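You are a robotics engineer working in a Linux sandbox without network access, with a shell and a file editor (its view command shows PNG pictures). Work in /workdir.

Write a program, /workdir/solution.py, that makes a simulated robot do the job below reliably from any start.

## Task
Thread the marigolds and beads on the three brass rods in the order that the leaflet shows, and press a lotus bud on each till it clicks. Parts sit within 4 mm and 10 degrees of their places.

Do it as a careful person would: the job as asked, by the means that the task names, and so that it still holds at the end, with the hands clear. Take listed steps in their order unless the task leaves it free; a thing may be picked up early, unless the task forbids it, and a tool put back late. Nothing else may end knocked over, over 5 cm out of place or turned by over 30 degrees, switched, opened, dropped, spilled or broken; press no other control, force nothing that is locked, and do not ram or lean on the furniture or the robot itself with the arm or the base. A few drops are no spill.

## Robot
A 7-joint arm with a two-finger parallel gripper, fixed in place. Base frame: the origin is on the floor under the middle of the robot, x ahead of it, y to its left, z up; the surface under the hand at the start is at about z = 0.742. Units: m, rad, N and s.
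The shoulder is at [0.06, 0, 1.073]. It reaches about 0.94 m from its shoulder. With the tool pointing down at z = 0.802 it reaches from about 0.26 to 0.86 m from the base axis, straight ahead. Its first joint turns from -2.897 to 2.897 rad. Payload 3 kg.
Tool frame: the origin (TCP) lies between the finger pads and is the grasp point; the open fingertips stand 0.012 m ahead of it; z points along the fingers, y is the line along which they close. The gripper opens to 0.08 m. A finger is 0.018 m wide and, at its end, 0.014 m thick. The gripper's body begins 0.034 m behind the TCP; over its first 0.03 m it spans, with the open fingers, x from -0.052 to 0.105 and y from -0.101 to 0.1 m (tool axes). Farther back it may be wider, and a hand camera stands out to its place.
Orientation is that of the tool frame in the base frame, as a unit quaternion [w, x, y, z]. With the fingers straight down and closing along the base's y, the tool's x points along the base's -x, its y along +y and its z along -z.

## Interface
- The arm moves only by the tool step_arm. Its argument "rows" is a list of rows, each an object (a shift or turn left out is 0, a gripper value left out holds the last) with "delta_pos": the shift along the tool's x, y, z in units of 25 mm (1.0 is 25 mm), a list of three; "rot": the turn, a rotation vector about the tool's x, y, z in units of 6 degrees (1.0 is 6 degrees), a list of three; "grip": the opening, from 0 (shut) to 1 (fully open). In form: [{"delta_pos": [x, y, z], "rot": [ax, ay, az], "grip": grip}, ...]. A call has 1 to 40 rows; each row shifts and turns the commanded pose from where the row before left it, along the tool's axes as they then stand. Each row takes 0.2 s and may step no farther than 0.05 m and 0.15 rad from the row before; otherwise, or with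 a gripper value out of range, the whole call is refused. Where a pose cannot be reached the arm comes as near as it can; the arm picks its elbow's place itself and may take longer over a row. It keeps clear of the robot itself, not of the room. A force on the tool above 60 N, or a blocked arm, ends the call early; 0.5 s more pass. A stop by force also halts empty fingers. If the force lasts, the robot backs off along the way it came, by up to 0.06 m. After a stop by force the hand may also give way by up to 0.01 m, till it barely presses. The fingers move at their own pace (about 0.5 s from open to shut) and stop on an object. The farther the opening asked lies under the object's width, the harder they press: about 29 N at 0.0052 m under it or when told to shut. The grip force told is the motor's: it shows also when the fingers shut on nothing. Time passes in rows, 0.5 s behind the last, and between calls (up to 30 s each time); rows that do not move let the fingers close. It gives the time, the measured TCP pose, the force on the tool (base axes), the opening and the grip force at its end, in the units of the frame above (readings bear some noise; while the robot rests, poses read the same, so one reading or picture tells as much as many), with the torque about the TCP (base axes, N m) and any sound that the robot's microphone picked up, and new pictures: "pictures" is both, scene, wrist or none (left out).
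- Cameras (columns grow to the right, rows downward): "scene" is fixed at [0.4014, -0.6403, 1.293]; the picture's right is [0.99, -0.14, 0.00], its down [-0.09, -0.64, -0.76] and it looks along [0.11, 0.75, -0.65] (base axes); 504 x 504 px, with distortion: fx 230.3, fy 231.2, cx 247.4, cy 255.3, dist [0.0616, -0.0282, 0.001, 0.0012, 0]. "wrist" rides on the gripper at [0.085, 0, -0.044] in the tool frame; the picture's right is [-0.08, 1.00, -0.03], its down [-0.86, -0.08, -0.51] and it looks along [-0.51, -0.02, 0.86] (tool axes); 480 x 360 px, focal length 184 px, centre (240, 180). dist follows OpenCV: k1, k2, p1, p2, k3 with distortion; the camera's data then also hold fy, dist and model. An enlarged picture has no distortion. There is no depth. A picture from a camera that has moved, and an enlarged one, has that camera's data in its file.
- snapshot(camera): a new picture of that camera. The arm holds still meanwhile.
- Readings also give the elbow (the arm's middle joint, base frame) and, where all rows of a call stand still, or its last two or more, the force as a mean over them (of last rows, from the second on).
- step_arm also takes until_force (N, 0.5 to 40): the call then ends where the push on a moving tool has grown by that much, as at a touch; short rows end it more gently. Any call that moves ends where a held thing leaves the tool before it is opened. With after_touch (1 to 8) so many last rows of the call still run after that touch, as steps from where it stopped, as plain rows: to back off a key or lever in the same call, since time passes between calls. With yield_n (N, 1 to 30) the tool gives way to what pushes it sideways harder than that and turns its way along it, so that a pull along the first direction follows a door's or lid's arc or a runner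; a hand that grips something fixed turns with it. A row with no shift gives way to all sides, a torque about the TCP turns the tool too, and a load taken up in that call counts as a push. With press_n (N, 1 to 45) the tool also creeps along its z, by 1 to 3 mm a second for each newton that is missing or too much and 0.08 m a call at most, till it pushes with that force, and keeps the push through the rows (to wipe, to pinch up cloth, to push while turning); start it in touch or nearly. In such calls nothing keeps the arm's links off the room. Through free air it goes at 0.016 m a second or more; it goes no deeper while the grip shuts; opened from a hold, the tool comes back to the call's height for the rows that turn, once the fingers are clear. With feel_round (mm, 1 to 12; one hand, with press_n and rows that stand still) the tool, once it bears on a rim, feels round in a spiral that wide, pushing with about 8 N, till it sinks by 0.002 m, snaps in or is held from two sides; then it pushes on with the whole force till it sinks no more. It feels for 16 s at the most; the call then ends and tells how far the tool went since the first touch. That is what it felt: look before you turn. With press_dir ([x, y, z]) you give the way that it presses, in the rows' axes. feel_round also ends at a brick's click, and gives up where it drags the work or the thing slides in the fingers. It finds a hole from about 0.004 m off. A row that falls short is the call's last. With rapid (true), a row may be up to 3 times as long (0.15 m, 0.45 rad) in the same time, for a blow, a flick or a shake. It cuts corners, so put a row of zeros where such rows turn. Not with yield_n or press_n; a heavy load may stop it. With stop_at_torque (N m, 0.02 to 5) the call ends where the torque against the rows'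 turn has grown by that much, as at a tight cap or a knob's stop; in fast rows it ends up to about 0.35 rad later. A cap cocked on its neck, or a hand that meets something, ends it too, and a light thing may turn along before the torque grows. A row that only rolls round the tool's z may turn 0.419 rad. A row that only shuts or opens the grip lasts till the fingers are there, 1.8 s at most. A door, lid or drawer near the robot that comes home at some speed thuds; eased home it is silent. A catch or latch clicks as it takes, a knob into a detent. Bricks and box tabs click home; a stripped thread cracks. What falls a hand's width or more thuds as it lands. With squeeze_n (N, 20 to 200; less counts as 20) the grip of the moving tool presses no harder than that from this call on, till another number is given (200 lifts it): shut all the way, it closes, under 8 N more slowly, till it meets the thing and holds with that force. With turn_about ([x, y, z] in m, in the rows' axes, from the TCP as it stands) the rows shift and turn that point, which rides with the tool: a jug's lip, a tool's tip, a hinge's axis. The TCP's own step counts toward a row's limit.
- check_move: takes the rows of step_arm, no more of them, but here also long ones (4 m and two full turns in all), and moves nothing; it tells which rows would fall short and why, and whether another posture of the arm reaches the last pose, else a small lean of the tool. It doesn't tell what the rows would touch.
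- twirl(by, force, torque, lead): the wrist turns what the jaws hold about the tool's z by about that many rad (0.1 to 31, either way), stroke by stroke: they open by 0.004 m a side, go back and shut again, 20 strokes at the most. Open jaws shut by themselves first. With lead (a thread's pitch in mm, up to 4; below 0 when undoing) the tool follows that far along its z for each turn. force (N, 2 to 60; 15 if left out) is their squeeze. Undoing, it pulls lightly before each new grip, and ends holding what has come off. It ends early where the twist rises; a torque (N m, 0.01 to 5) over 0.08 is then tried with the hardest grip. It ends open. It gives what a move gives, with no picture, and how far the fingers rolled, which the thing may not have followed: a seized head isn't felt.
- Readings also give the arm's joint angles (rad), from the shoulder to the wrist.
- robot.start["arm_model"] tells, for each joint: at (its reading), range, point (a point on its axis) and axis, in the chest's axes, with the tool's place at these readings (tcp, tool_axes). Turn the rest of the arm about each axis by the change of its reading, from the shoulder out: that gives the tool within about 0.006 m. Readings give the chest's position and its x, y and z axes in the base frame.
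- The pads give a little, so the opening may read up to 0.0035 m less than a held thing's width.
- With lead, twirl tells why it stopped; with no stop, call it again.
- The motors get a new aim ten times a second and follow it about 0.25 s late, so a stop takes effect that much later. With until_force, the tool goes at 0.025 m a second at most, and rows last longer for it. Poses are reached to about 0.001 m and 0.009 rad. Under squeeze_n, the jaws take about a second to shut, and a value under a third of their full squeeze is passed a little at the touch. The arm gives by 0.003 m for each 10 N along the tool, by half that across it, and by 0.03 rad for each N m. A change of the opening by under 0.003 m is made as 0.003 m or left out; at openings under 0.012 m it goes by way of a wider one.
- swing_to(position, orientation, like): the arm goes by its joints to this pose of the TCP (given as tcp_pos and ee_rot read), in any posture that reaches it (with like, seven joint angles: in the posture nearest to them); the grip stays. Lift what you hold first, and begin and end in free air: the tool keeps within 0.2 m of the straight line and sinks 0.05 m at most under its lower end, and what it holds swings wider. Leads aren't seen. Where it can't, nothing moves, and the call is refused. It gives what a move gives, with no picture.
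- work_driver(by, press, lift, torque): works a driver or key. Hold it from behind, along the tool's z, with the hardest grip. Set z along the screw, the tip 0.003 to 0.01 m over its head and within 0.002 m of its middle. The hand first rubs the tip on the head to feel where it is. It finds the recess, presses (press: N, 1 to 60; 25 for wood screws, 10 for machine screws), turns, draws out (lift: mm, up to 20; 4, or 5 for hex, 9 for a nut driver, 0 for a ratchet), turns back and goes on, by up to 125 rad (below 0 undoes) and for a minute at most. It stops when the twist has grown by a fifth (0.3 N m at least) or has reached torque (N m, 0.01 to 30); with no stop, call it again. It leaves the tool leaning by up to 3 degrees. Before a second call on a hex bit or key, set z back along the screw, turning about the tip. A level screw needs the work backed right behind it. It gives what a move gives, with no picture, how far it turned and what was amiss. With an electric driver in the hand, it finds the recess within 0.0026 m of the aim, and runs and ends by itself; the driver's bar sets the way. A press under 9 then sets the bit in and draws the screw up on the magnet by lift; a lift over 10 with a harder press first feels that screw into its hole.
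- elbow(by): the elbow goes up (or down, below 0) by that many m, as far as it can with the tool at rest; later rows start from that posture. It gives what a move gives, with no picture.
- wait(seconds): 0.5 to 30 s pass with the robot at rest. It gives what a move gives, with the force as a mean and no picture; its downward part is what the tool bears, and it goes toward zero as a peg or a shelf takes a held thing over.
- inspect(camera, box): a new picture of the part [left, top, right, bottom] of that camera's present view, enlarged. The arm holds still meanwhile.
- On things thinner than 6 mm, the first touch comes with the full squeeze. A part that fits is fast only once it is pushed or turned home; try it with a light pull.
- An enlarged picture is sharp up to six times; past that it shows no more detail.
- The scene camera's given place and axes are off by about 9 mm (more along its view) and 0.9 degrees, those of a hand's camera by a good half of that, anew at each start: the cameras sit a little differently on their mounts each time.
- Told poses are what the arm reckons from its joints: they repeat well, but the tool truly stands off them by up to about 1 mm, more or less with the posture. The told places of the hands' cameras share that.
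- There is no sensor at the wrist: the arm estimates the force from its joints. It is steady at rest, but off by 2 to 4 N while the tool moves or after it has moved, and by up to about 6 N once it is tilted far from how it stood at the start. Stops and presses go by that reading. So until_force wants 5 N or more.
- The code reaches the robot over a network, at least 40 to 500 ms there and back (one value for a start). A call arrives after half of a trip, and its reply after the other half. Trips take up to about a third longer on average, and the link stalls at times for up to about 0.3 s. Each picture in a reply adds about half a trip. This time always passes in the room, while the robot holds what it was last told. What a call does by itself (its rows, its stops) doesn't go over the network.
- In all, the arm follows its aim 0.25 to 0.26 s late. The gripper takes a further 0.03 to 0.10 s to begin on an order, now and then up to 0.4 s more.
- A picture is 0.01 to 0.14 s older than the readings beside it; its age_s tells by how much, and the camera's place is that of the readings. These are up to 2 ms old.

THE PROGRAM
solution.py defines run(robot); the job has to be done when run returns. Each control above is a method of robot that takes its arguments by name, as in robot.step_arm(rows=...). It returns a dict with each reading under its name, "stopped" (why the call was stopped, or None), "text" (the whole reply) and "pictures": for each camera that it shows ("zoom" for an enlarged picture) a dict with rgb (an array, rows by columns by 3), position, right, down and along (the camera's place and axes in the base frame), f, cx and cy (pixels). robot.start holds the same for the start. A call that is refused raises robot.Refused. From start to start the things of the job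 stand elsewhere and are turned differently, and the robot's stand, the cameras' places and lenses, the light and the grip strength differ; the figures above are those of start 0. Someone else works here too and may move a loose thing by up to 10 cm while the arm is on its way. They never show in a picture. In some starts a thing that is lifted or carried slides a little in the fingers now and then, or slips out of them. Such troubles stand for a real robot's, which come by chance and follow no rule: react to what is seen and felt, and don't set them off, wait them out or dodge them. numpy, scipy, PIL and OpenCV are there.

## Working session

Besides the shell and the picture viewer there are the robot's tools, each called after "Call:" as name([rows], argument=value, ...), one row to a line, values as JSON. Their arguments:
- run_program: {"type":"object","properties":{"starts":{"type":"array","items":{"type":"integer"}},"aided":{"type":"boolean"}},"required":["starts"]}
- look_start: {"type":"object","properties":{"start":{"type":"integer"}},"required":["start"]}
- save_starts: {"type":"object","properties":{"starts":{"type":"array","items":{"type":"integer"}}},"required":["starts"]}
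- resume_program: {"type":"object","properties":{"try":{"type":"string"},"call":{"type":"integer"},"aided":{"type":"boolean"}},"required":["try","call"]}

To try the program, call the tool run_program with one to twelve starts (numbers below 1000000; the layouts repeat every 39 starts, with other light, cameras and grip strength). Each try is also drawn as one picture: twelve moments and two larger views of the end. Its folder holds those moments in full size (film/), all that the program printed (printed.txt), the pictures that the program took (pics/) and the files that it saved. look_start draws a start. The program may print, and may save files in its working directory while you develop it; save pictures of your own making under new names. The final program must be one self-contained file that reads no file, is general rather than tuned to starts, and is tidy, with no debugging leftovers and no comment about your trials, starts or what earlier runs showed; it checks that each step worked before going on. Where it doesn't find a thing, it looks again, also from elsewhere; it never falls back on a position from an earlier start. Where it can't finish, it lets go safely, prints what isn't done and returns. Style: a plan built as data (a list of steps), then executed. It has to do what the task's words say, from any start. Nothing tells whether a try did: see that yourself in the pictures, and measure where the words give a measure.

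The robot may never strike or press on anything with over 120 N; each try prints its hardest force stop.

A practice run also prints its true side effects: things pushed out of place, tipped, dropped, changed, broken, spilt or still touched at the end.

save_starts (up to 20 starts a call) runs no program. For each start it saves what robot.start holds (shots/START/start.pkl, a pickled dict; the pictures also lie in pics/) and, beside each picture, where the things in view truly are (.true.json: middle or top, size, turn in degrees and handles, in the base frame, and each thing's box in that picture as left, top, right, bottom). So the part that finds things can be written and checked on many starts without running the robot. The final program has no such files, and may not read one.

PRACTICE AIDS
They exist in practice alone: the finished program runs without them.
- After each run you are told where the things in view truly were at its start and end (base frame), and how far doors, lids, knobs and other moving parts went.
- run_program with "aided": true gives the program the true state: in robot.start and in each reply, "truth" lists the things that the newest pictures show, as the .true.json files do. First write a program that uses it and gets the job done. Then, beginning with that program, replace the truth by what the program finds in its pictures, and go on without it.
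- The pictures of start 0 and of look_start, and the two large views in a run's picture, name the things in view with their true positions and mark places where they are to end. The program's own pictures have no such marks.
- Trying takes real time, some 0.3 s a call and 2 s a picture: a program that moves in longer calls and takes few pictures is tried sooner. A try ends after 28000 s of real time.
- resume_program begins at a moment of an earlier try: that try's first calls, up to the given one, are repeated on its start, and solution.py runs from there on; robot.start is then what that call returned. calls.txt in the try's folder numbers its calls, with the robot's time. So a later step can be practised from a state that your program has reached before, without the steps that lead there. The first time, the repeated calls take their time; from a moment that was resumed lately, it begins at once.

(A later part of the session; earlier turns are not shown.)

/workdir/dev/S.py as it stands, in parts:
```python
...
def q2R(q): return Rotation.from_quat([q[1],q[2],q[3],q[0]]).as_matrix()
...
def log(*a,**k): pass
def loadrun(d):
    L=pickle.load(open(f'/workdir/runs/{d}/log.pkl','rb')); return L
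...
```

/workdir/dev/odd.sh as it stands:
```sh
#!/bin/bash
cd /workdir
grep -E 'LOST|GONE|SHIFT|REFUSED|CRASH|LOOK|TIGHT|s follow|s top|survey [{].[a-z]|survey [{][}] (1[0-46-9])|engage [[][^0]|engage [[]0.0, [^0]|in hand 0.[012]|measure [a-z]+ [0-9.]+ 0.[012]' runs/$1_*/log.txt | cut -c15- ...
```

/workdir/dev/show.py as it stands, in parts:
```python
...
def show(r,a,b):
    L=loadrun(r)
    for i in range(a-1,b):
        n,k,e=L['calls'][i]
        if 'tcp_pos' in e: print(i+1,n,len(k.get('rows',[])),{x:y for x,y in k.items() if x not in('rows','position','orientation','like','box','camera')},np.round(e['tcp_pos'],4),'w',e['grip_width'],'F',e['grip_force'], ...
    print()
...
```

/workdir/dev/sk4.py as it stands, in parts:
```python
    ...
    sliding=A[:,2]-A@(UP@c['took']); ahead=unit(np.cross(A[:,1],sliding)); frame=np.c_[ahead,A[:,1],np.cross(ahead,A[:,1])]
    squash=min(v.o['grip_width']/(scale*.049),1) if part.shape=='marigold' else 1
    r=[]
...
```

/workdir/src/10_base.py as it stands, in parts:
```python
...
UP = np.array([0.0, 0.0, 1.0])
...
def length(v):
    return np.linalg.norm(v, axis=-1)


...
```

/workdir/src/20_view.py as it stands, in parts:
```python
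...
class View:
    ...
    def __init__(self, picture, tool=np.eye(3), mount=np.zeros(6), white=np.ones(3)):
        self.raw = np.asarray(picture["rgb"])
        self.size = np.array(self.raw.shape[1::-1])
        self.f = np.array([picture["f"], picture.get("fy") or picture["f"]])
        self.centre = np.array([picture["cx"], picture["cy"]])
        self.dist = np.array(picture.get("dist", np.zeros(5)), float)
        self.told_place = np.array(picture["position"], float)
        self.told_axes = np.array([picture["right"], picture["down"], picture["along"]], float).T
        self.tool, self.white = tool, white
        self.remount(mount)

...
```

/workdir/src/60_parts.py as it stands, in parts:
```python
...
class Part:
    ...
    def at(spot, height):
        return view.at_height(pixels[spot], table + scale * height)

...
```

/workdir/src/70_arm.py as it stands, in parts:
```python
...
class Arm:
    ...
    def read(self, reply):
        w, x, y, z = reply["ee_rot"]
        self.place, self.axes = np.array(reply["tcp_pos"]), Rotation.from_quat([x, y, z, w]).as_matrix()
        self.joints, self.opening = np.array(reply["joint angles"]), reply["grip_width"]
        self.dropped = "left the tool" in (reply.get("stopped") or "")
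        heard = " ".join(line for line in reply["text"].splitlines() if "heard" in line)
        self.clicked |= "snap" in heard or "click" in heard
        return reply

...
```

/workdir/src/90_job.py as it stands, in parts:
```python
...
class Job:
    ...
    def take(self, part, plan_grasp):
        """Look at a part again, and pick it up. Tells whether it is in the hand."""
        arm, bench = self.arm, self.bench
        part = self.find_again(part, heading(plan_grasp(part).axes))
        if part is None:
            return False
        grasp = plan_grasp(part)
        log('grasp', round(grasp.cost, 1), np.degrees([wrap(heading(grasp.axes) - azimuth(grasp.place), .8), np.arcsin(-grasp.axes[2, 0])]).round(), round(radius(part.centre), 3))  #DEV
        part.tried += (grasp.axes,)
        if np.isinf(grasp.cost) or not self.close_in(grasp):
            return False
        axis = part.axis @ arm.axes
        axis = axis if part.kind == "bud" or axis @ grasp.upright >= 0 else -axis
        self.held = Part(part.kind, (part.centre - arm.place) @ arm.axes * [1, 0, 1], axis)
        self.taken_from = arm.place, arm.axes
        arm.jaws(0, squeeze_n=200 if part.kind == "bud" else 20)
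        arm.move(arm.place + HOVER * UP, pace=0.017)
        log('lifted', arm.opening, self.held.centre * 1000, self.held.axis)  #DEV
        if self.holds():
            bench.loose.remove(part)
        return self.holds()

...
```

Call:
run_program(starts=[133,1037,1034,1073,1023,1035,1001,1017,1006,1046])

```text
start 133: the program ran to its end; ended at 572 s after 454 calls; force stops 0; side effects: none; picture: runs/030_start133/film.png
truly, at the start (base frame, m): spire plinth middle [0.54, -0.124, 0.824], turned -97.0 degrees; silk marigold middle [0.612, 0.078, 0.76], turned 48.0 degrees; gilt bead middle [0.373, -0.419, 0.743], turned -83.0 degrees; silk marigold middle [0.41, 0.352, 0.752], turned -31.0 degrees; gilt bead middle [0.543, -0.279, 0.752], turned -123.0 degrees; silk marigold middle [0.527, 0.106, 0.76], turned 160.0 degrees; gilt bead middle [0.506, -0.397, 0.752], turned -33.0 degrees; silk marigold middle [0.566, 0.162, 0.76], turned -133.0 degrees; gilt bead middle [0.501, -0.325, 0.752], turned 11.0 degrees; silk marigold middle [0.516, 0.427, 0.752], turned -177.0 degrees; silk marigold middle [0.637, 0.132, 0.76], turned 103.0 degrees; gilt bead middle [0.608, -0.565, 0.743], turned -138.0 degrees; silk marigold middle [0.783, 0.221, 0.752], turned 14.0 degrees; lotus bud middle [0.549, -0.354, 0.768], turned -54.0 degrees; lotus bud middle [0.546, -0.402, 0.768], turned -107.0 degrees; lotus bud middle [0.597, -0.465, 0.758], turned 169.0 degrees
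truly, at the end (base frame, m): spire plinth middle [0.544, -0.121, 0.824], turned -97.0 degrees; silk marigold middle [0.534, -0.202, 0.773], turned 80.0 degrees; silk marigold middle [0.545, -0.122, 0.788], turned -10.0 degrees; silk marigold middle [0.534, -0.202, 0.821], turned -151.0 degrees; silk marigold middle [0.544, -0.12, 0.836], turned 120.0 degrees; silk marigold middle [0.555, -0.04, 0.773], turned 149.0 degrees; silk marigold middle [0.544, -0.121, 0.884], turned 110.0 degrees; silk marigold middle [0.555, -0.04, 0.821], turned -99.0 degrees; lotus bud middle [0.555, -0.04, 0.862], turned -100.0 degrees; lotus bud middle [0.534, -0.202, 0.862], turned 65.0 degrees; lotus bud middle [0.544, -0.121, 0.925], turned -64.0 degrees; marigold spire leaflet middle [0.865, -0.138, 0.868], turned -90.0 degrees; bead board middle [0.542, -0.378, 0.74], turned -86.0 degrees
All three rods are threaded and capped.

start 1037: the program ran to its end; ended at 599 s after 480 calls; force stops 0; side effects: none; picture: runs/030_start1037/film.png
truly, at the start (base frame, m): spire plinth middle [0.494, 0.362, 0.824], turned -50.0 degrees; silk marigold middle [0.343, 0.458, 0.758], turned -51.0 degrees; gilt bead middle [0.831, 0.1, 0.74], turned -162.0 degrees; silk marigold middle [0.126, 0.401, 0.749], turned -55.0 degrees; gilt bead middle [0.562, 0.412, 0.74], turned -33.0 degrees; silk marigold middle [0.277, 0.519, 0.758], turned 150.0 degrees; gilt bead middle [0.695, 0.133, 0.748], turned 101.0 degrees; silk marigold middle [0.354, 0.579, 0.758], turned 49.0 degrees; gilt bead middle [0.619, 0.192, 0.748], turned -175.0 degrees; silk marigold middle [0.116, 0.784, 0.749], turned 35.0 degrees; silk marigold middle [0.379, 0.519, 0.758], turned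 139.0 degrees; gilt bead middle [0.532, 0.179, 0.74], turned 44.0 degrees; silk marigold middle [0.571, 0.507, 0.749], turned -26.0 degrees; lotus bud middle [0.682, 0.196, 0.765], turned 94.0 degrees; lotus bud middle [0.723, 0.162, 0.765], turned 44.0 degrees; lotus bud middle [0.683, 0.393, 0.746], turned -84.0 degrees
truly, at the end (base frame, m): spire plinth middle [0.493, 0.368, 0.824], turned -50.0 degrees; silk marigold middle [0.494, 0.369, 0.887], turned 14.0 degrees; silk marigold middle [0.439, 0.432, 0.821], turned -51.0 degrees; silk marigold middle [0.438, 0.433, 0.771], turned -67.0 degrees; silk marigold middle [0.548, 0.304, 0.771], turned -180.0 degrees; silk marigold middle [0.549, 0.304, 0.821], turned 83.0 degrees; lotus bud middle [0.548, 0.303, 0.864], turned 83.0 degrees; lotus bud middle [0.438, 0.433, 0.864], turned 170.0 degrees; lotus bud middle [0.493, 0.368, 0.93], turned 112.0 degrees; marigold spire leaflet middle [0.703, 0.581, 0.865], turned -43.0 degrees; bead board middle [0.683, 0.178, 0.736], turned -48.0 degrees
All three rods are threaded and capped.

start 1034: the program ran to its end; ended at 809 s after 471 calls; force stops 0; side effects: none; picture: runs/030_start1034/film.png
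truly, at the start (base frame, m): spire plinth middle [0.536, -0.241, 0.834], turned -120.0 degrees; silk marigold middle [0.569, 0.03, 0.766], turned 168.0 degrees; gilt bead middle [0.673, -0.346, 0.748], turned 167.0 degrees; silk marigold middle [0.822, 0.021, 0.758], turned -172.0 degrees; gilt bead middle [0.579, -0.388, 0.748], turned 142.0 degrees; silk marigold middle [0.519, -0.015, 0.766], turned 10.0 degrees; gilt bead middle [0.449, -0.506, 0.756], turned -52.0 degrees; silk marigold middle [0.63, 0.024, 0.766], turned -81.0 degrees; gilt bead middle [0.483, -0.457, 0.756], turned 57.0 degrees; silk marigold middle [0.556, 0.163, 0.758], turned 135.0 degrees; silk marigold middle [0.653, 0.145, 0.766], turned -102.0 degrees; gilt bead middle [0.49, -0.688, 0.748], turned -152.0 degrees; silk marigold middle [0.619, -0.057, 0.766], turned 154.0 degrees; lotus bud middle [0.543, -0.484, 0.773], turned 169.0 degrees; lotus bud middle [0.486, -0.546, 0.773], turned -29.0 degrees; lotus bud middle [0.632, -0.479, 0.754], turned 100.0 degrees
truly, at the end (base frame, m): spire plinth middle [0.536, -0.24, 0.834], turned -120.0 degrees; silk marigold middle [0.536, -0.24, 0.897], turned 165.0 degrees; silk marigold middle [0.579, -0.165, 0.83], turned -178.0 degrees; silk marigold middle [0.493, -0.314, 0.83], turned 52.0 degrees; silk marigold middle [0.536, -0.24, 0.846], turned -43.0 degrees; silk marigold middle [0.493, -0.315, 0.779], turned -135.0 degrees; silk marigold middle [0.579, -0.165, 0.779], turned -129.0 degrees; silk marigold middle [0.536, -0.24, 0.795], turned 131.0 degrees; lotus bud middle [0.579, -0.166, 0.873], turned -174.0 degrees; lotus bud middle [0.493, -0.315, 0.873], turned 42.0 degrees; lotus bud middle [0.536, -0.24, 0.94],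 turned 49.0 degrees; marigold spire leaflet middle [0.817, -0.297, 0.873], turned -101.0 degrees; bead board middle [0.484, -0.504, 0.744], turned -107.0 degrees
All three rods are threaded and capped.

start 1073: the program ran to its end; ended at 761 s after 483 calls; force stops 0; side effects: none; picture: runs/030_start1073/film.png
truly, at the start (base frame, m): spire plinth middle [0.536, -0.241, 0.834], turned -120.0 degrees; silk marigold middle [0.569, 0.03, 0.766], turned 168.0 degrees; gilt bead middle [0.673, -0.346, 0.748], turned 167.0 degrees; silk marigold middle [0.822, 0.021, 0.758], turned -172.0 degrees; gilt bead middle [0.579, -0.388, 0.748], turned 142.0 degrees; silk marigold middle [0.519, -0.015, 0.766], turned 10.0 degrees; gilt bead middle [0.449, -0.507, 0.756], turned -52.0 degrees; silk marigold middle [0.63, 0.024, 0.766], turned -81.0 degrees; gilt bead middle [0.483, -0.457, 0.756], turned 57.0 degrees; silk marigold middle [0.557, 0.164, 0.758], turned 139.0 degrees; silk marigold middle [0.653, 0.145, 0.766], turned -102.0 degrees; gilt bead middle [0.49, -0.688, 0.748], turned -152.0 degrees; silk marigold middle [0.619, -0.057, 0.766], turned 154.0 degrees; lotus bud middle [0.543, -0.484, 0.773], turned 169.0 degrees; lotus bud middle [0.486, -0.546, 0.773], turned -29.0 degrees; lotus bud middle [0.632, -0.479, 0.754], turned 100.0 degrees
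truly, at the end (base frame, m): spire plinth middle [0.543, -0.244, 0.834], turned -120.0 degrees; silk marigold middle [0.543, -0.244, 0.897], turned 165.0 degrees; silk marigold middle [0.543, -0.245, 0.795], turned 167.0 degrees; silk marigold middle [0.5, -0.32, 0.83], turned 51.0 degrees; silk marigold middle [0.544, -0.244, 0.846], turned -46.0 degrees; silk marigold middle [0.5, -0.318, 0.779], turned 162.0 degrees; silk marigold middle [0.586, -0.169, 0.779], turned -106.0 degrees; silk marigold middle [0.585, -0.168, 0.83], turned -111.0 degrees; lotus bud middle [0.585, -0.169, 0.873], turned -176.0 degrees; lotus bud middle [0.5, -0.319, 0.873], turned -142.0 degrees; lotus bud middle [0.543, -0.244, 0.94], turned -109.0 degrees; marigold spire leaflet middle [0.817, -0.297, 0.873], turned -101.0 degrees; bead board middle [0.484, -0.504, 0.744], turned -107.0 degrees
All three rods are threaded and capped.

start 1023: the program ran to its end; ended at 568 s after 472 calls; force stops 0; side effects: none; picture: runs/030_start1023/film.png
truly, at the start (base frame, m): spire plinth middle [0.472, -0.26, 0.829], turned -113.0 degrees; silk marigold middle [0.54, -0.007, 0.761], turned -26.0 degrees; gilt bead middle [0.586, -0.499, 0.743], turned 134.0 degrees; silk marigold middle [0.422, 0.138, 0.753], turned 111.0 degrees; gilt bead middle [0.546, -0.719, 0.743], turned -105.0 degrees; silk marigold middle [0.494, -0.07, 0.761], turned -126.0 degrees; gilt bead middle [0.371, -0.551, 0.751], turned 66.0 degrees; silk marigold middle [0.563, -0.085, 0.761], turned -35.0 degrees; gilt bead middle [0.381, -0.5, 0.751], turned -41.0 degrees; silk marigold middle [0.596, 0.206, 0.761], turned 92.0 degrees; silk marigold middle [0.616, 0.01, 0.761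], turned 102.0 degrees; gilt bead middle [0.539, -0.541, 0.743], turned -14.0 degrees; silk marigold middle [0.769, 0.002, 0.753], turned 22.0 degrees; lotus bud middle [0.46, -0.525, 0.768], turned -98.0 degrees; lotus bud middle [0.448, -0.587, 0.768], turned -101.0 degrees; lotus bud middle [0.328, -0.345, 0.75], turned 171.0 degrees
truly, at the end (base frame, m): spire plinth middle [0.474, -0.26, 0.829], turned -113.0 degrees; silk marigold middle [0.475, -0.26, 0.893], turned -68.0 degrees; silk marigold middle [0.44, -0.34, 0.826], turned -14.0 degrees; silk marigold middle [0.474, -0.259, 0.841], turned -40.0 degrees; silk marigold middle [0.44, -0.339, 0.775], turned 160.0 degrees; silk marigold middle [0.474, -0.261, 0.79], turned -20.0 degrees; lotus bud middle [0.44, -0.34, 0.869], turned -35.0 degrees; lotus bud middle [0.474, -0.26, 0.936], turned -44.0 degrees; marigold spire leaflet middle [0.804, -0.327, 0.868], turned -110.0 degrees; bead board middle [0.421, -0.539, 0.739], turned -102.0 degrees
All three rods are threaded and capped.

start 1035: the program ran to its end; ended at 652 s after 453 calls; force stops 0; side effects: none; picture: runs/030_start1035/film.png
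truly, at the start (base frame, m): spire plinth middle [0.606, 0.087, 0.829], turned -63.0 degrees; silk marigold middle [0.602, 0.295, 0.762], turned -15.0 degrees; gilt bead middle [0.604, -0.114, 0.752], turned -45.0 degrees; silk marigold middle [0.755, 0.544, 0.754], turned 61.0 degrees; gilt bead middle [0.857, -0.258, 0.744], turned 52.0 degrees; silk marigold middle [0.694, 0.305, 0.762], turned 160.0 degrees; gilt bead middle [0.662, -0.2, 0.752], turned -51.0 degrees; silk marigold middle [0.546, 0.358, 0.762], turned -49.0 degrees; gilt bead middle [0.662, -0.158, 0.752], turned -126.0 degrees; silk marigold middle [0.375, 0.457, 0.754], turned 145.0 degrees; silk marigold middle [0.623, 0.472, 0.762], turned -177.0 degrees; gilt bead middle [0.731, 0.006, 0.744], turned -107.0 degrees; silk marigold middle [0.655, 0.375, 0.762], turned 64.0 degrees; lotus bud middle [0.705, -0.109, 0.769], turned 73.0 degrees; lotus bud middle [0.711, -0.189, 0.769], turned 52.0 degrees; lotus bud middle [0.785, 0.061, 0.751], turned 143.0 degrees
truly, at the end (base frame, m): spire plinth middle [0.611, 0.085, 0.829], turned -63.0 degrees; silk marigold middle [0.611, 0.085, 0.891], turned -47.0 degrees; silk marigold middle [0.61, 0.086, 0.791], turned 149.0 degrees; silk marigold middle [0.611, 0.086, 0.841], turned -62.0 degrees; silk marigold middle [0.572, 0.161, 0.775], turned 164.0 degrees; silk marigold middle [0.572, 0.161, 0.826], turned 114.0 degrees; lotus bud middle [0.572, 0.161, 0.868], turned -82.0 degrees; lotus bud middle [0.611, 0.085, 0.934], turned -151.0 degrees; bead board middle [0.686, -0.171, 0.741], turned -65.0 degrees; marigold spire leaflet middle [0.935, 0.198, 0.869], turned -82.0 degrees
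All three rods are threaded and capped.

start 1001: the program ran to its end; ended at 751 s after 524 calls; force stops 0; side effects: none; picture: runs/030_start1001/film.png
truly, at the start (base frame, m): spire plinth middle [0.396, 0.49, 0.822], turned -34.0 degrees; silk marigold middle [0.154, 0.763, 0.757], turned -158.0 degrees; gilt bead middle [0.588, 0.245, 0.74], turned 119.0 degrees; silk marigold middle [0.227, 0.711, 0.757], turned 71.0 degrees; gilt bead middle [0.797, 0.468, 0.74], turned -177.0 degrees; silk marigold middle [0.162, 0.633, 0.757], turned -104.0 degrees; gilt bead middle [0.69, 0.333, 0.748], turned -131.0 degrees; silk marigold middle [0.266, 0.591, 0.757], turned -18.0 degrees; gilt bead middle [0.609, 0.348, 0.748], turned 33.0 degrees; silk marigold middle [0.162, 0.845, 0.749], turned -66.0 degrees; silk marigold middle [0.296, 0.647, 0.757], turned -109.0 degrees; gilt bead middle [0.736, 0.512, 0.74], turned -52.0 degrees; silk marigold middle [0.439, 0.644, 0.749], turned 112.0 degrees; lotus bud middle [0.666, 0.385, 0.764], turned -3.0 degrees; lotus bud middle [0.711, 0.384, 0.764], turned -119.0 degrees; lotus bud middle [0.561, 0.388, 0.754], turned 14.0 degrees
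truly, at the end (base frame, m): 
The spires are not finished: no orange part could be picked up. Steps not done: [('thread', 'orange', 1), ('cap', 0), ('cap', 2), ('cap', 1)]

start 1017: the program ran to its end; ended at 520 s after 442 calls; force stops 0; side effects: none; picture: runs/030_start1017/film.png
truly, at the start (base frame, m): spire plinth middle [0.521, -0.019, 0.849], turned -95.0 degrees; silk marigold middle [0.56, 0.241, 0.776], turned 71.0 degrees; gilt bead middle [0.681, -0.14, 0.757], turned -125.0 degrees; silk marigold middle [0.65, 0.029, 0.767], turned -31.0 degrees; gilt bead middle [0.426, -0.143, 0.757], turned 173.0 degrees; silk marigold middle [0.545, 0.165, 0.776], turned -13.0 degrees; gilt bead middle [0.486, -0.324, 0.764], turned 140.0 degrees; silk marigold middle [0.458, 0.183, 0.776], turned -45.0 degrees; gilt bead middle [0.503, -0.236, 0.764], turned -16.0 degrees; silk marigold middle [0.492, 0.367, 0.776], turned -131.0 degrees; silk marigold middle [0.469, 0.299, 0.776], turned 103.0 degrees; gilt bead middle [0.591, -0.216, 0.764], turned 133.0 degrees; silk marigold middle [0.673, 0.164, 0.767], turned -135.0 degrees; lotus bud middle [0.541, -0.278, 0.782], turned 153.0 degrees; lotus bud middle [0.574, -0.315, 0.782], turned 142.0 degrees; lotus bud middle [0.36, -0.134, 0.763], turned -50.0 degrees
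truly, at the end (base frame, m): spire plinth middle [0.52, -0.018, 0.849], turned -94.0 degrees; silk marigold middle [0.521, -0.018, 0.916], turned 73.0 degrees; silk marigold middle [0.527, 0.074, 0.845], turned -9.0 degrees; silk marigold middle [0.513, -0.111, 0.845], turned 109.0 degrees; silk marigold middle [0.521, -0.019, 0.861], turned -93.0 degrees; silk marigold middle [0.527, 0.073, 0.79], turned -161.0 degrees; silk marigold middle [0.513, -0.11, 0.79], turned 94.0 degrees; silk marigold middle [0.52, -0.019, 0.807], turned -100.0 degrees; lotus bud middle [0.528, 0.074, 0.891], turned 72.0 degrees; lotus bud middle [0.513, -0.111, 0.891], turned -151.0 degrees; lotus bud middle [0.52, -0.018, 0.963], turned -52.0 degrees; marigold spire leaflet middle [0.84, 0.008, 0.881], turned -90.0 degrees; bead board middle [0.532, -0.295, 0.752], turned -107.0 degrees
All three rods are threaded and capped.

start 1006: the program ran to its end; ended at 631 s after 483 calls; force stops 0; side effects: none; picture: runs/030_start1006/film.png
truly, at the start (base frame, m): spire plinth middle [0.537, 0.246, 0.846], turned -60.0 degrees; silk marigold middle [0.44, 0.395, 0.775], turned -25.0 degrees; gilt bead middle [0.704, 0.232, 0.756], turned 87.0 degrees; silk marigold middle [0.146, 0.511, 0.767], turned -140.0 degrees; gilt bead middle [0.752, -0.171, 0.756], turned 130.0 degrees; silk marigold middle [0.366, 0.487, 0.775], turned -81.0 degrees; gilt bead middle [0.7, -0.05, 0.764], turned 6.0 degrees; silk marigold middle [0.442, 0.514, 0.775], turned -86.0 degrees; gilt bead middle [0.658, 0.026, 0.764], turned 37.0 degrees; silk marigold middle [0.239, 0.598, 0.767], turned -119.0 degrees; silk marigold middle [0.502, 0.46, 0.775], turned 54.0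 degrees; gilt bead middle [0.89, 0.079, 0.756], turned 21.0 degrees; silk marigold middle [0.552, 0.61, 0.767], turned 20.0 degrees; lotus bud middle [0.701, 0.043, 0.781], turned -90.0 degrees; lotus bud middle [0.74, -0.018, 0.781], turned 161.0 degrees; lotus bud middle [0.862, -0.07, 0.763], turned 178.0 degrees
truly, at the end (base frame, m): spire plinth middle [0.539, 0.246, 0.846], turned -60.0 degrees; silk marigold middle [0.539, 0.247, 0.912], turned 13.0 degrees; silk marigold middle [0.538, 0.246, 0.805], turned 167.0 degrees; silk marigold middle [0.583, 0.168, 0.843], turned 90.0 degrees; silk marigold middle [0.538, 0.246, 0.859], turned -54.0 degrees; silk marigold middle [0.493, 0.325, 0.789], turned 47.0 degrees; silk marigold middle [0.493, 0.325, 0.843], turned -29.0 degrees; lotus bud middle [0.584, 0.168, 0.888], turned -53.0 degrees; lotus bud middle [0.494, 0.324, 0.888], turned -75.0 degrees; lotus bud middle [0.539, 0.246, 0.958], turned -4.0 degrees; marigold spire leaflet middle [0.806, 0.425, 0.881], turned -73.0 degrees; bead board middle [0.708, 0.014, 0.752], turned -56.0 degrees
All three rods are threaded and capped.

start 1046: the program ran to its end; ended at 573 s after 474 calls; force stops 0; side effects: none; picture: runs/030_start1046/film.png
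truly, at the start (base frame, m): spire plinth middle [0.59, 0.1, 0.832], turned -73.0 degrees; silk marigold middle [0.469, 0.311, 0.762], turned -51.0 degrees; gilt bead middle [0.76, -0.041, 0.744], turned 153.0 degrees; silk marigold middle [0.656, 0.556, 0.754], turned 48.0 degrees; gilt bead middle [0.746, -0.34, 0.744], turned 12.0 degrees; silk marigold middle [0.477, 0.391, 0.762], turned 174.0 degrees; gilt bead middle [0.608, -0.22, 0.752], turned 8.0 degrees; silk marigold middle [0.548, 0.299, 0.762], turned 180.0 degrees; gilt bead middle [0.618, -0.133, 0.752], turned -121.0 degrees; silk marigold middle [0.487, 0.612, 0.754], turned 141.0 degrees; silk marigold middle [0.548, 0.382, 0.762], turned 36.0 degrees; gilt bead middle [0.633, -0.255, 0.752], turned 64.0 degrees; silk marigold middle [0.705, 0.457, 0.754], turned -2.0 degrees; lotus bud middle [0.689, -0.152, 0.769], turned 107.0 degrees; lotus bud middle [0.666, -0.201, 0.769], turned 129.0 degrees; lotus bud middle [0.851, -0.274, 0.75], turned 21.0 degrees
truly, at the end (base frame, m): spire plinth middle [0.59, 0.099, 0.832], turned -73.0 degrees; silk marigold middle [0.616, 0.016, 0.776], turned -7.0 degrees; silk marigold middle [0.616, 0.015, 0.828], turned 176.0 degrees; silk marigold middle [0.591, 0.099, 0.792], turned 137.0 degrees; gilt bead middle [0.589, 0.099, 0.87], turned 3.0 degrees; silk marigold middle [0.59, 0.1, 0.844], turned -164.0 degrees; silk marigold middle [0.564, 0.183, 0.776], turned 30.0 degrees; silk marigold middle [0.59, 0.099, 0.896], turned 35.0 degrees; silk marigold middle [0.565, 0.183, 0.828], turned -5.0 degrees; lotus bud middle [0.564, 0.184, 0.872], turned 110.0 degrees; lotus bud middle [0.616, 0.015, 0.872], turned -164.0 degrees; lotus bud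 middle [0.59, 0.099, 0.941], turned 47.0 degrees; marigold spire leaflet middle [0.866, 0.197, 0.868], turned -73.0 degrees; bead board middle [0.651, -0.173, 0.74], turned -84.0 degrees
All three rods are threaded and capped.
```

```bash
cd /workdir && dev/odd.sh 030; grep -n -E 'survey|confirm|later' runs/030_start1001/log.txt | cut -c1-150 | head -40; tail -8 runs/030_start1001/log.txt | cut -c1-150
```

```text
1001:303 454s LOST white [0.2678, 0.5901, 0.9822]
1001:317 471s measure white 0.005 0.26 [0.2471, 0.5624, 0.7495] [-0.0066, 0.0257, 0.9996]
1001:348 517s follow [0.3975, 0.4923, 0.7325, 0.9729, 0.9443] {0: array([0.327, 0.537, 0.848]), 1: array([0.396, 0.49 
1001:350 523s LOOK AGAIN
1001:394 595s LOST orange [0.2502, 0.7824, 1.0367]
1001:433 639s REFUSED swing_to it found no way there; nothing moved
1001:434 644s REFUSED swing_to it found no way there; nothing moved
1001:434 644s REFUSED swing_to it found no way there; nothing moved
1001:456 670s survey {'orange': 1} 3
1001:494 717s REFUSED swing_to it found no way there; nothing moved
1001:495 723s REFUSED swing_to it found no way there; nothing moved
1001:495 723s REFUSED swing_to it found no way there; nothing moved
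1001:517 748s survey {'orange': 1} 3
1006:224 286s measure yellow 0.007 0.0 [0.3646, 0.4856, 0.7748] [-0.0222, -0.0224, 0.9995]
1006:277 356s GONE
1006:433 562s SHIFT bud [0.863, -0.0703, 0.7616]
1023:248 296s LOST bead [0.4673, -0.3425, 1.0422]
1034:60 87s SHIFT bud [0.632, -0.4778, 0.7583]
1034:162 270s measure bead 0.007 0.0 [0.489, -0.6885, 0.748] [0.0, 0.0, 1.0]
1035:274 397s REFUSED swing_to it found no way there; nothing moved
1037:69 69s SHIFT bud [0.6795, 0.3926, 0.7485]
1037:362 454s follow [0.4955, 0.3675, 0.7304, 0.6968, 0.9706] {0: array([0.438, 0.432, 0.85 ]), 1: array([0.493, 0.366
1037:401 504s measure bud 0.005 0.23 [0.7224, 0.1613, 0.7627] [0.0013, -0.001, 1.0]
1037:427 535s measure bud 0.005 0.25 [0.6802, 0.1958, 0.7627] [-0.0044, -0.0044, 1.0]
1046:198 230s LOST bead [0.6157, -0.1325, 0.9504]
1046:218 249s survey {} 10
1073:61 80s SHIFT bud [0.6318, -0.4793, 0.7563]
1073:145 221s LOST orange [0.5553, 0.1632, 1.0391]
1073:152 228s survey {} 13
133:113 126s GONE
133:123 135s survey {} 13
133:125 139s measure orange 0.005 0.25 [0.6139, 0.0797, 0.7654] [0.7099, 0.7024, 0.0518]
133:350 438s measure orange 0.005 0.12 [0.6358, 0.1337, 0.7654] [0.9625, 0.2712, -0.0079]
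6:34 36s STEP ('survey',)
7:52 56s confirm bead [0.5863, 0.2457, 0.7438] [True]
8:54 60s confirm bud [0.6696, 0.3859, 0.7601] [True]
9:56 63s confirm yellow [0.4372, 0.641, 0.7532] [True]
10:58 65s confirm yellow [0.2275, 0.7135, 0.7532] [True]
11:58 65s survey {} 15
13:58 65s later [2.7, 0.4, 0.2, 0.3, 4.5, 0.6, 0.4, 3.7, 5.3, 2.0, 0.2, 0.3, 0.8, 0.4, 2.3]
27:85 112s confirm bead [0.1455, 0.6381, 0.7438] [False]
53:137 193s confirm yellow [0.1608, 0.6341, 0.7532] [True]
136:315 468s confirm white [0.2483, 0.5609, 0.7532] [True]
137:315 468s survey {} 6
183:456 670s confirm bud [0.6894, 0.3888, 0.7502] []
184:456 670s survey {'orange': 1} 3
188:517 748s confirm bud [0.6886, 0.3881, 0.7502] []
189:517 748s survey {'orange': 1} 3
434 644s REFUSED swing_to it found no way there; nothing moved
456 670s confirm bud [0.6894, 0.3888, 0.7502] []
456 670s survey {'orange': 1} 3
494 717s REFUSED swing_to it found no way there; nothing moved
495 723s REFUSED swing_to it found no way there; nothing moved
495 723s REFUSED swing_to it found no way there; nothing moved
517 748s confirm bud [0.6886, 0.3881, 0.7502] []
517 748s survey {'orange': 1} 3
```

View /workdir/runs/030_start1001/film.png

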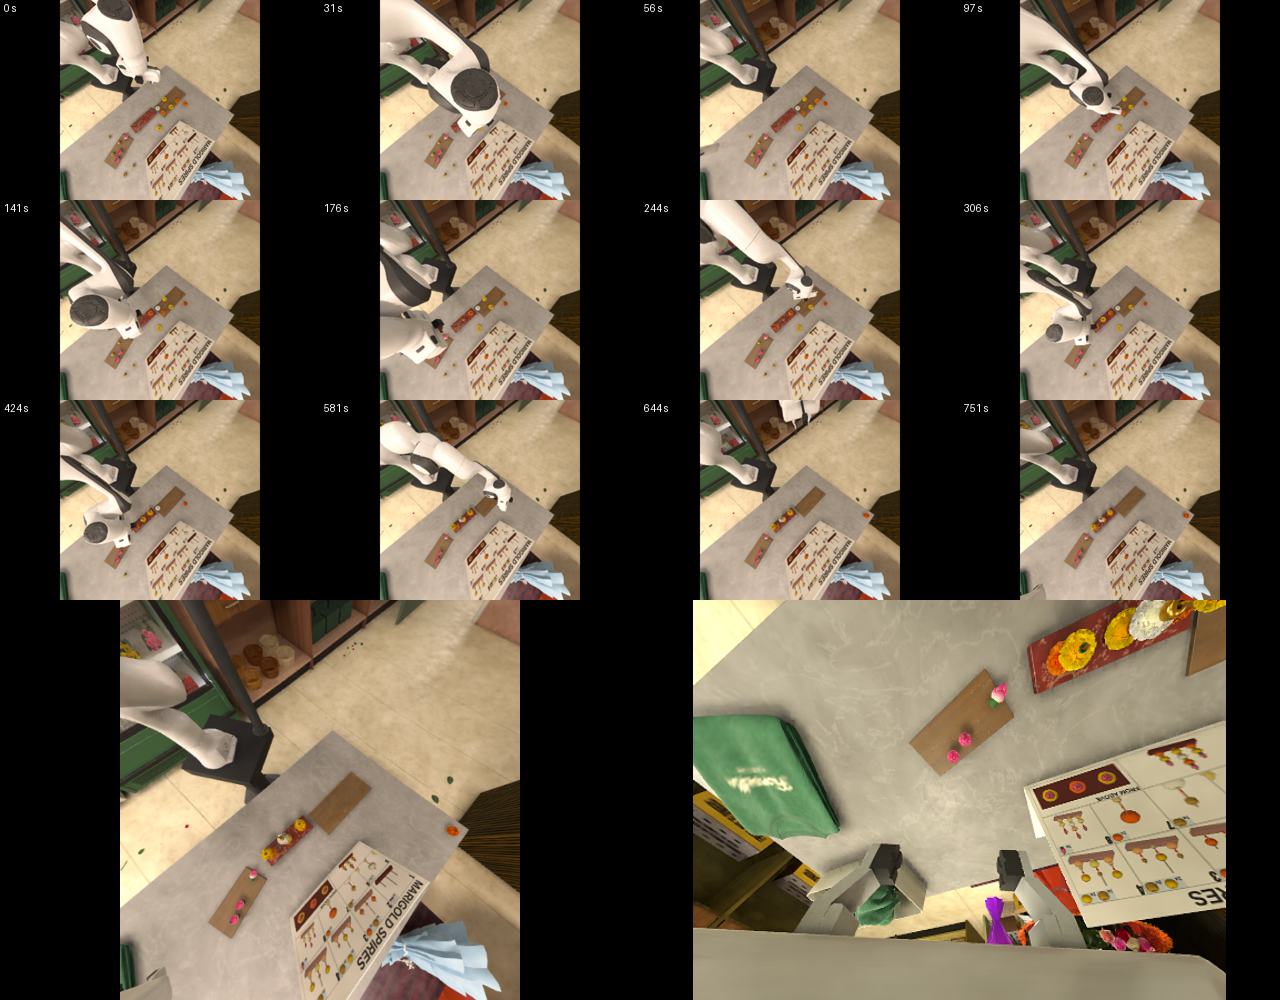

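```bash
cd /workdir/dev && cat drop.py | head -30; cat > drop2.py <<'E'
from S import *
import os,re
for f in sorted(glob.glob('/workdir/runs/0[1-3]*_start*/log.txt')):
    lines=open(f).read().split('\n')
    for j,l in enumerate(lines):
        if ' LOST ' in l and '[' in l:
            kind=l.split()[3]; at=np.array(eval(l[l.index('['):l.index(']')+1]))
            nxt=[x for x in lines[j:j+8] if 'confirm '+kind in x and 'True' in x]
            to=np.array(eval(nxt[0][nxt[0].index('['):nxt[0].index(']')+1])) if nxt else None
            m=[x for x in lines[:j] if 'measure' in x][-1]; was=np.array(eval(m[m.index('['):m.index(']')+1]))
            print(f.split('/')[-2],kind,'h',round(at[2]-.74,2),'carried',round(length((at-was)[:2]),2),'rolled',None if to is None else round(length((to-at)[:2]),2), None if to is None else round(length((to-was)[:2]),2))
E
python drop2.py
```

```text
def _drop(job,kind,h):
    b,arm=job.bench,job.arm
    parts=[p for p in b.loose if p.shape==kind and not any(length(p.centre[:2]-q[:2])<.05 for q in _S['all'])]
    if not parts: return
    part=min(parts,key=lambda p:b.grasp_to_shift(p).cost)
    if not job.take(part,b.grasp_to_shift): return
    rng=np.random.default_rng(len(_L))
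    arm.move(np.append(arm.place[:2],b.table+h))
    arm.move(arm.place,arm.axes@turn([0,rng.uniform(.2,.9),0]))
    at=arm.place.copy()
    job.robot.step_arm(rows=[dict(grip=1,delta_pos=[0,.3,0])]+[dict(delta_pos=[0,.3,0])]*2); job.held=None
    arm.read(job.robot.wait(seconds=3))
    for k in range(2):
        v,found=job.look_down(np.append(at[:2],b.table),azimuth(at)+k*1.5)
    t=[t for t in _S['truth'] if kind in t['name'] and 'board' not in t['name'] and 'leaf' not in t['name']]
    t=sorted(t,key=lambda t:length(at[:2]-t['centre'][:2]))[:2]
    log('DROPPED',part.kind,h,[(((t_['centre']-at)[:2]*1000).round().tolist(),t_['tilt']) for t_ in t])
    _S['all']+=[np.array(t[0]['centre'])] if t else []
Job.drop=_drop
PLAN=lambda p:[('drop',k,h) for k,h in [('marigold',.12),('bead',.12),('marigold',.25),('bead',.25),('marigold',.18),('bead',.18),('marigold',.3),('bead',.3),('marigold',.1),('marigold',.15),('marigold',.2),('bud',.15)]]+[('survey',)]
014_start14 bud h 0.07 carried 0.0 rolled None None
017_start14 bead h 0.2 carried 0.32 rolled None None
017_start14 bead h 0.2 carried 0.38 rolled None None
017_start14 bead h 0.2 carried 0.49 rolled None None
017_start14 bead h 0.2 carried 0.14 rolled None None
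017_start14 yellow h 0.2 carried 0.33 rolled None None
017_start14 white h 0.27 carried 0.3 rolled None None
017_start14 white h 0.27 carried 0.35 rolled None None
017_start14 white h 0.27 carried 0.32 rolled None None
017_start24 bead h 0.19 carried 0.34 rolled None None
017_start24 bead h 0.19 carried 0.44 rolled None None
017_start24 bead h 0.19 carried 0.28 rolled None None
017_start24 bead h 0.19 carried 0.28 rolled None None
017_start25 bead h 0.19 carried 0.22 rolled None None
017_start25 bead h 0.19 carried 0.28 rolled None None
017_start25 bead h 0.19 carried 0.43 rolled None None
017_start25 bead h 0.19 carried 0.22 rolled None None
017_start25 yellow h 0.19 carried 0.27 rolled None None
017_start25 white h 0.26 carried 0.22 rolled None None
017_start25 white h 0.26 carried 0.18 rolled None NoneTraceback (most recent call last):
  File "/workdir/dev/drop2.py", line 11, in <module>
    print(f.split('/')[-2],kind,'h',round(at[2]-.74,2),'carried',round(length((at-was)[:2]),2),'rolled',None if to is None else round(length((to-at)[:2]),2), None if to is None else round(length((to-was)[:2]),2))
                                                                               ~~^~~~
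numpy._core._exceptions._UFuncNoLoopError: ufunc 'subtract' did not contain a loop with signature matching types (dtype('float64'), dtype('<U17')) -> None
```

```bash
cd /workdir/dev && sed -i "s/if 'measure' in x\]/if 's measure ' in x]/; s,0\[1-3\]\*_start,0[1-3]*_start," drop2.py && sed -i "s/^    lines=open(f)/    if int(f.split('\/')[-2][:3]) not in (18,19,20,23,24,30): continue\n    lines=open(f)/" drop2.py && python drop2.py; grep -h DROPPED ../runs/*/log.txt | python -c "
import sys,numpy as np
from collections import defaultdict
D=defaultdict(list)
for l in sys.stdin:
    w=l.split(); t=eval(l[l.index('['):])
    if t: D[('bead' if w[3]=='bead' else 'bud' if w[3]=='bud' else 'mari',float(w[4]))].append(int(np.hypot(*t[0][0])))
for k in sorted(D): print(k,D[k])
"
```

```text
018_start58 bead h 0.06 carried 0.0 rolled None None
018_start63 bead h 0.3 carried 0.36 rolled 0.05 0.33
019_start75 bud h 0.31 carried 0.06 rolled 0.09 0.09
020_start107 bead h 0.29 carried 0.16 rolled 0.03 0.14
023_start123 orange h 0.28 carried 0.19 rolled None None
023_start125 yellow h 0.19 carried 0.22 rolled None None
023_start125 white h 0.26 carried 0.28 rolled None None
023_start127 orange h 0.2 carried 0.42 rolled None None
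024_start135 bead h 0.3 carried 0.1 rolled 0.02 0.08
024_start135 bead h 0.31 carried 0.09 rolled 0.28 0.35
030_start1001 white h 0.24 carried 0.0 rolled 0.04 0.03
030_start1001 orange h 0.3 carried 0.11 rolled None None
030_start1023 bead h 0.3 carried 0.23 rolled 0.16 0.31
030_start1046 bead h 0.21 carried 0.0 rolled 0.0 0.0
030_start1073 orange h 0.3 carried 0.0 rolled 0.0 0.0
('bead', 0.12) [83, 72]
('bead', 0.18) [155, 37]
('bead', 0.25) [46, 133]
('bead', 0.3) [46]
('bud', 0.15) [86, 134]
('mari', 0.1) [120, 16]
('mari', 0.12) [88]
('mari', 0.18) [76, 48]
('mari', 0.2) [242]
('mari', 0.25) [146, 100]
('mari', 0.3) [122, 70]
```

```bash
cd /workdir/dev && cat > sw.py <<'E'
from S import *
for n in ('030_start1001','030_start1023'):
    L=loadrun(n); prev=None; out=[]
    for i,(c,k,e) in enumerate(L['calls']):
        if 'tcp_pos' not in e: continue
        if c=='swing_to' and prev and prev['grip_force']>5:
            d=length(np.subtract(k['position'],prev['tcp_pos'])); dj=abs(np.subtract(k['like'],prev['joint angles'])).max()
            out.append(f"{d:.2f}m/{dj:.1f}r/{e['clock']-prev['clock']:.1f}s{'!' if e.get('stopped') else ''}")
        prev=e
    print(n,*out)
    prev=None
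    for i,(c,k,e) in list(enumerate(L['calls']))[388:396]:
        print(i,c,len(k.get('rows',[])),e.get('clock'),e.get('tcp_pos'),e.get('grip_width'),(e.get('stopped') or '')[:60])
E
python sw.py
```

```text
030_start1001 0.29m/1.7r/3.2s 0.31m/0.6r/2.6s 0.26m/1.5r/3.1s 0.42m/2.2r/3.8s 0.27m/0.4r/2.5s 0.17m/1.9r/3.6s 0.20m/0.8r/2.2s 0.34m/2.2r/3.9s 0.00m/0.6r/1.7s 0.20m/1.1r/2.5s 0.17m/1.2r/2.9s 0.01m/2.0r/3.9s 0.40m/1.9r/3.7s 0.00m/0.6r/1.8s 0.42m/2.2r/2.2s!
388 inspect 0 None None None 
389 step_arm 2 586.5 [0.1621, 0.8449, 0.7488] 0.0607 
390 step_arm 1 588.8 [0.1624, 0.8451, 0.75] 0.038 
391 step_arm 3 590.2 [0.1622, 0.8457, 0.7994] 0.0352 
392 step_arm 7 592.4 [0.1636, 0.8451, 1.0318] 0.0352 
393 swing_to 0 594.6 [0.2502, 0.7824, 1.0367] 0.0267 the held thing left the tool; the commanded pose is now the 
394 step_arm 1 595.8 [0.244, 0.7839, 1.0359] 0.0605 
395 swing_to 0 598.0 [-0.0431, 0.51, 1.1128] 0.0605 
030_start1023 0.40m/0.7r/2.1s 0.26m/1.0r/2.4s 0.39m/1.7r/3.2s 0.36m/1.1r/2.8s 0.40m/0.9r/2.3s 0.17m/1.6r/2.9s 0.33m/0.7r/2.0s 0.31m/0.5r/1.6s! 0.18m/0.7r/1.9s 0.28m/2.5r/4.2s 0.20m/0.4r/1.5s 0.46m/2.9r/4.7s 0.00m/0.7r/1.8s 0.26m/0.6r/1.9s 0.35m/1.0r/2.2s 0.25m/0.9r/2.1s 0.17m/2.3r/3.9s 0.00m/1.6r/3.0s
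388 step_arm 4 468.2 [0.4722, -0.2602, 0.9808] 0.062 
389 inspect 0 None None None 
390 step_arm 2 469.8 [0.4727, -0.2603, 1.0356] 0.062 
391 swing_to 0 472.7 [0.4632, -0.5252, 1.0344] 0.062 
392 inspect 0 None None None 
393 step_arm 1 475.2 [0.4633, -0.525, 1.0345] 0.044 
394 swing_to 0 476.1 [0.4603, -0.5244, 1.0347] 0.044 
395 step_arm 7 478.1 [0.4613, -0.5255, 0.8171] 0.044 
```

```bash
cd /workdir/dev && cat > sw2.py <<'E'
from S import *
for n in '018_start58 018_start63 019_start75 020_start107 023_start123 023_start125 023_start127 024_start135 030_start1001 030_start1023 030_start1046 030_start1073'.split():
    L=loadrun(n); prev=None; t0=0
    for i,(c,k,e) in enumerate(L['calls']):
        if 'tcp_pos' not in e: continue
        if 'squeeze_n' in k: t0=e['clock']; A0=q2R(e['ee_rot'])
        if 'left the tool' in (e.get('stopped') or ''):
            sp=0
            if c=='swing_to':
                d=length(np.subtract(k['position'],prev['tcp_pos'])); dj=abs(np.subtract(k['like'],prev['joint angles'])).max(); sp=d/(dj/.75)
            up=q2R(e['ee_rot'])@A0.T@UP
            print(n,i,c,'speed',round(sp,2),'tilt',int(np.degrees(np.arccos(min(up[2],1)))))
        prev=e
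E
python sw2.py
```

```text
018_start63 107 swing_to speed 0.46 tilt 0
019_start75 438 swing_to speed 0.1 tilt 3
020_start107 274 swing_to speed 0.26 tilt 6
023_start123 385 step_arm speed 0 tilt 0
023_start125 277 step_arm speed 0 tilt 0
023_start125 368 step_arm speed 0 tilt 0
023_start127 73 swing_to speed 0.17 tilt 1
024_start135 202 swing_to speed 0.08 tilt 0
024_start135 231 swing_to speed 0.1 tilt 4
030_start1001 302 step_arm speed 0 tilt 0
030_start1001 393 swing_to speed 0.15 tilt 6
030_start1023 247 swing_to speed 0.42 tilt 0
030_start1046 197 step_arm speed 0 tilt 0
030_start1073 144 step_arm speed 0 tilt 0
```

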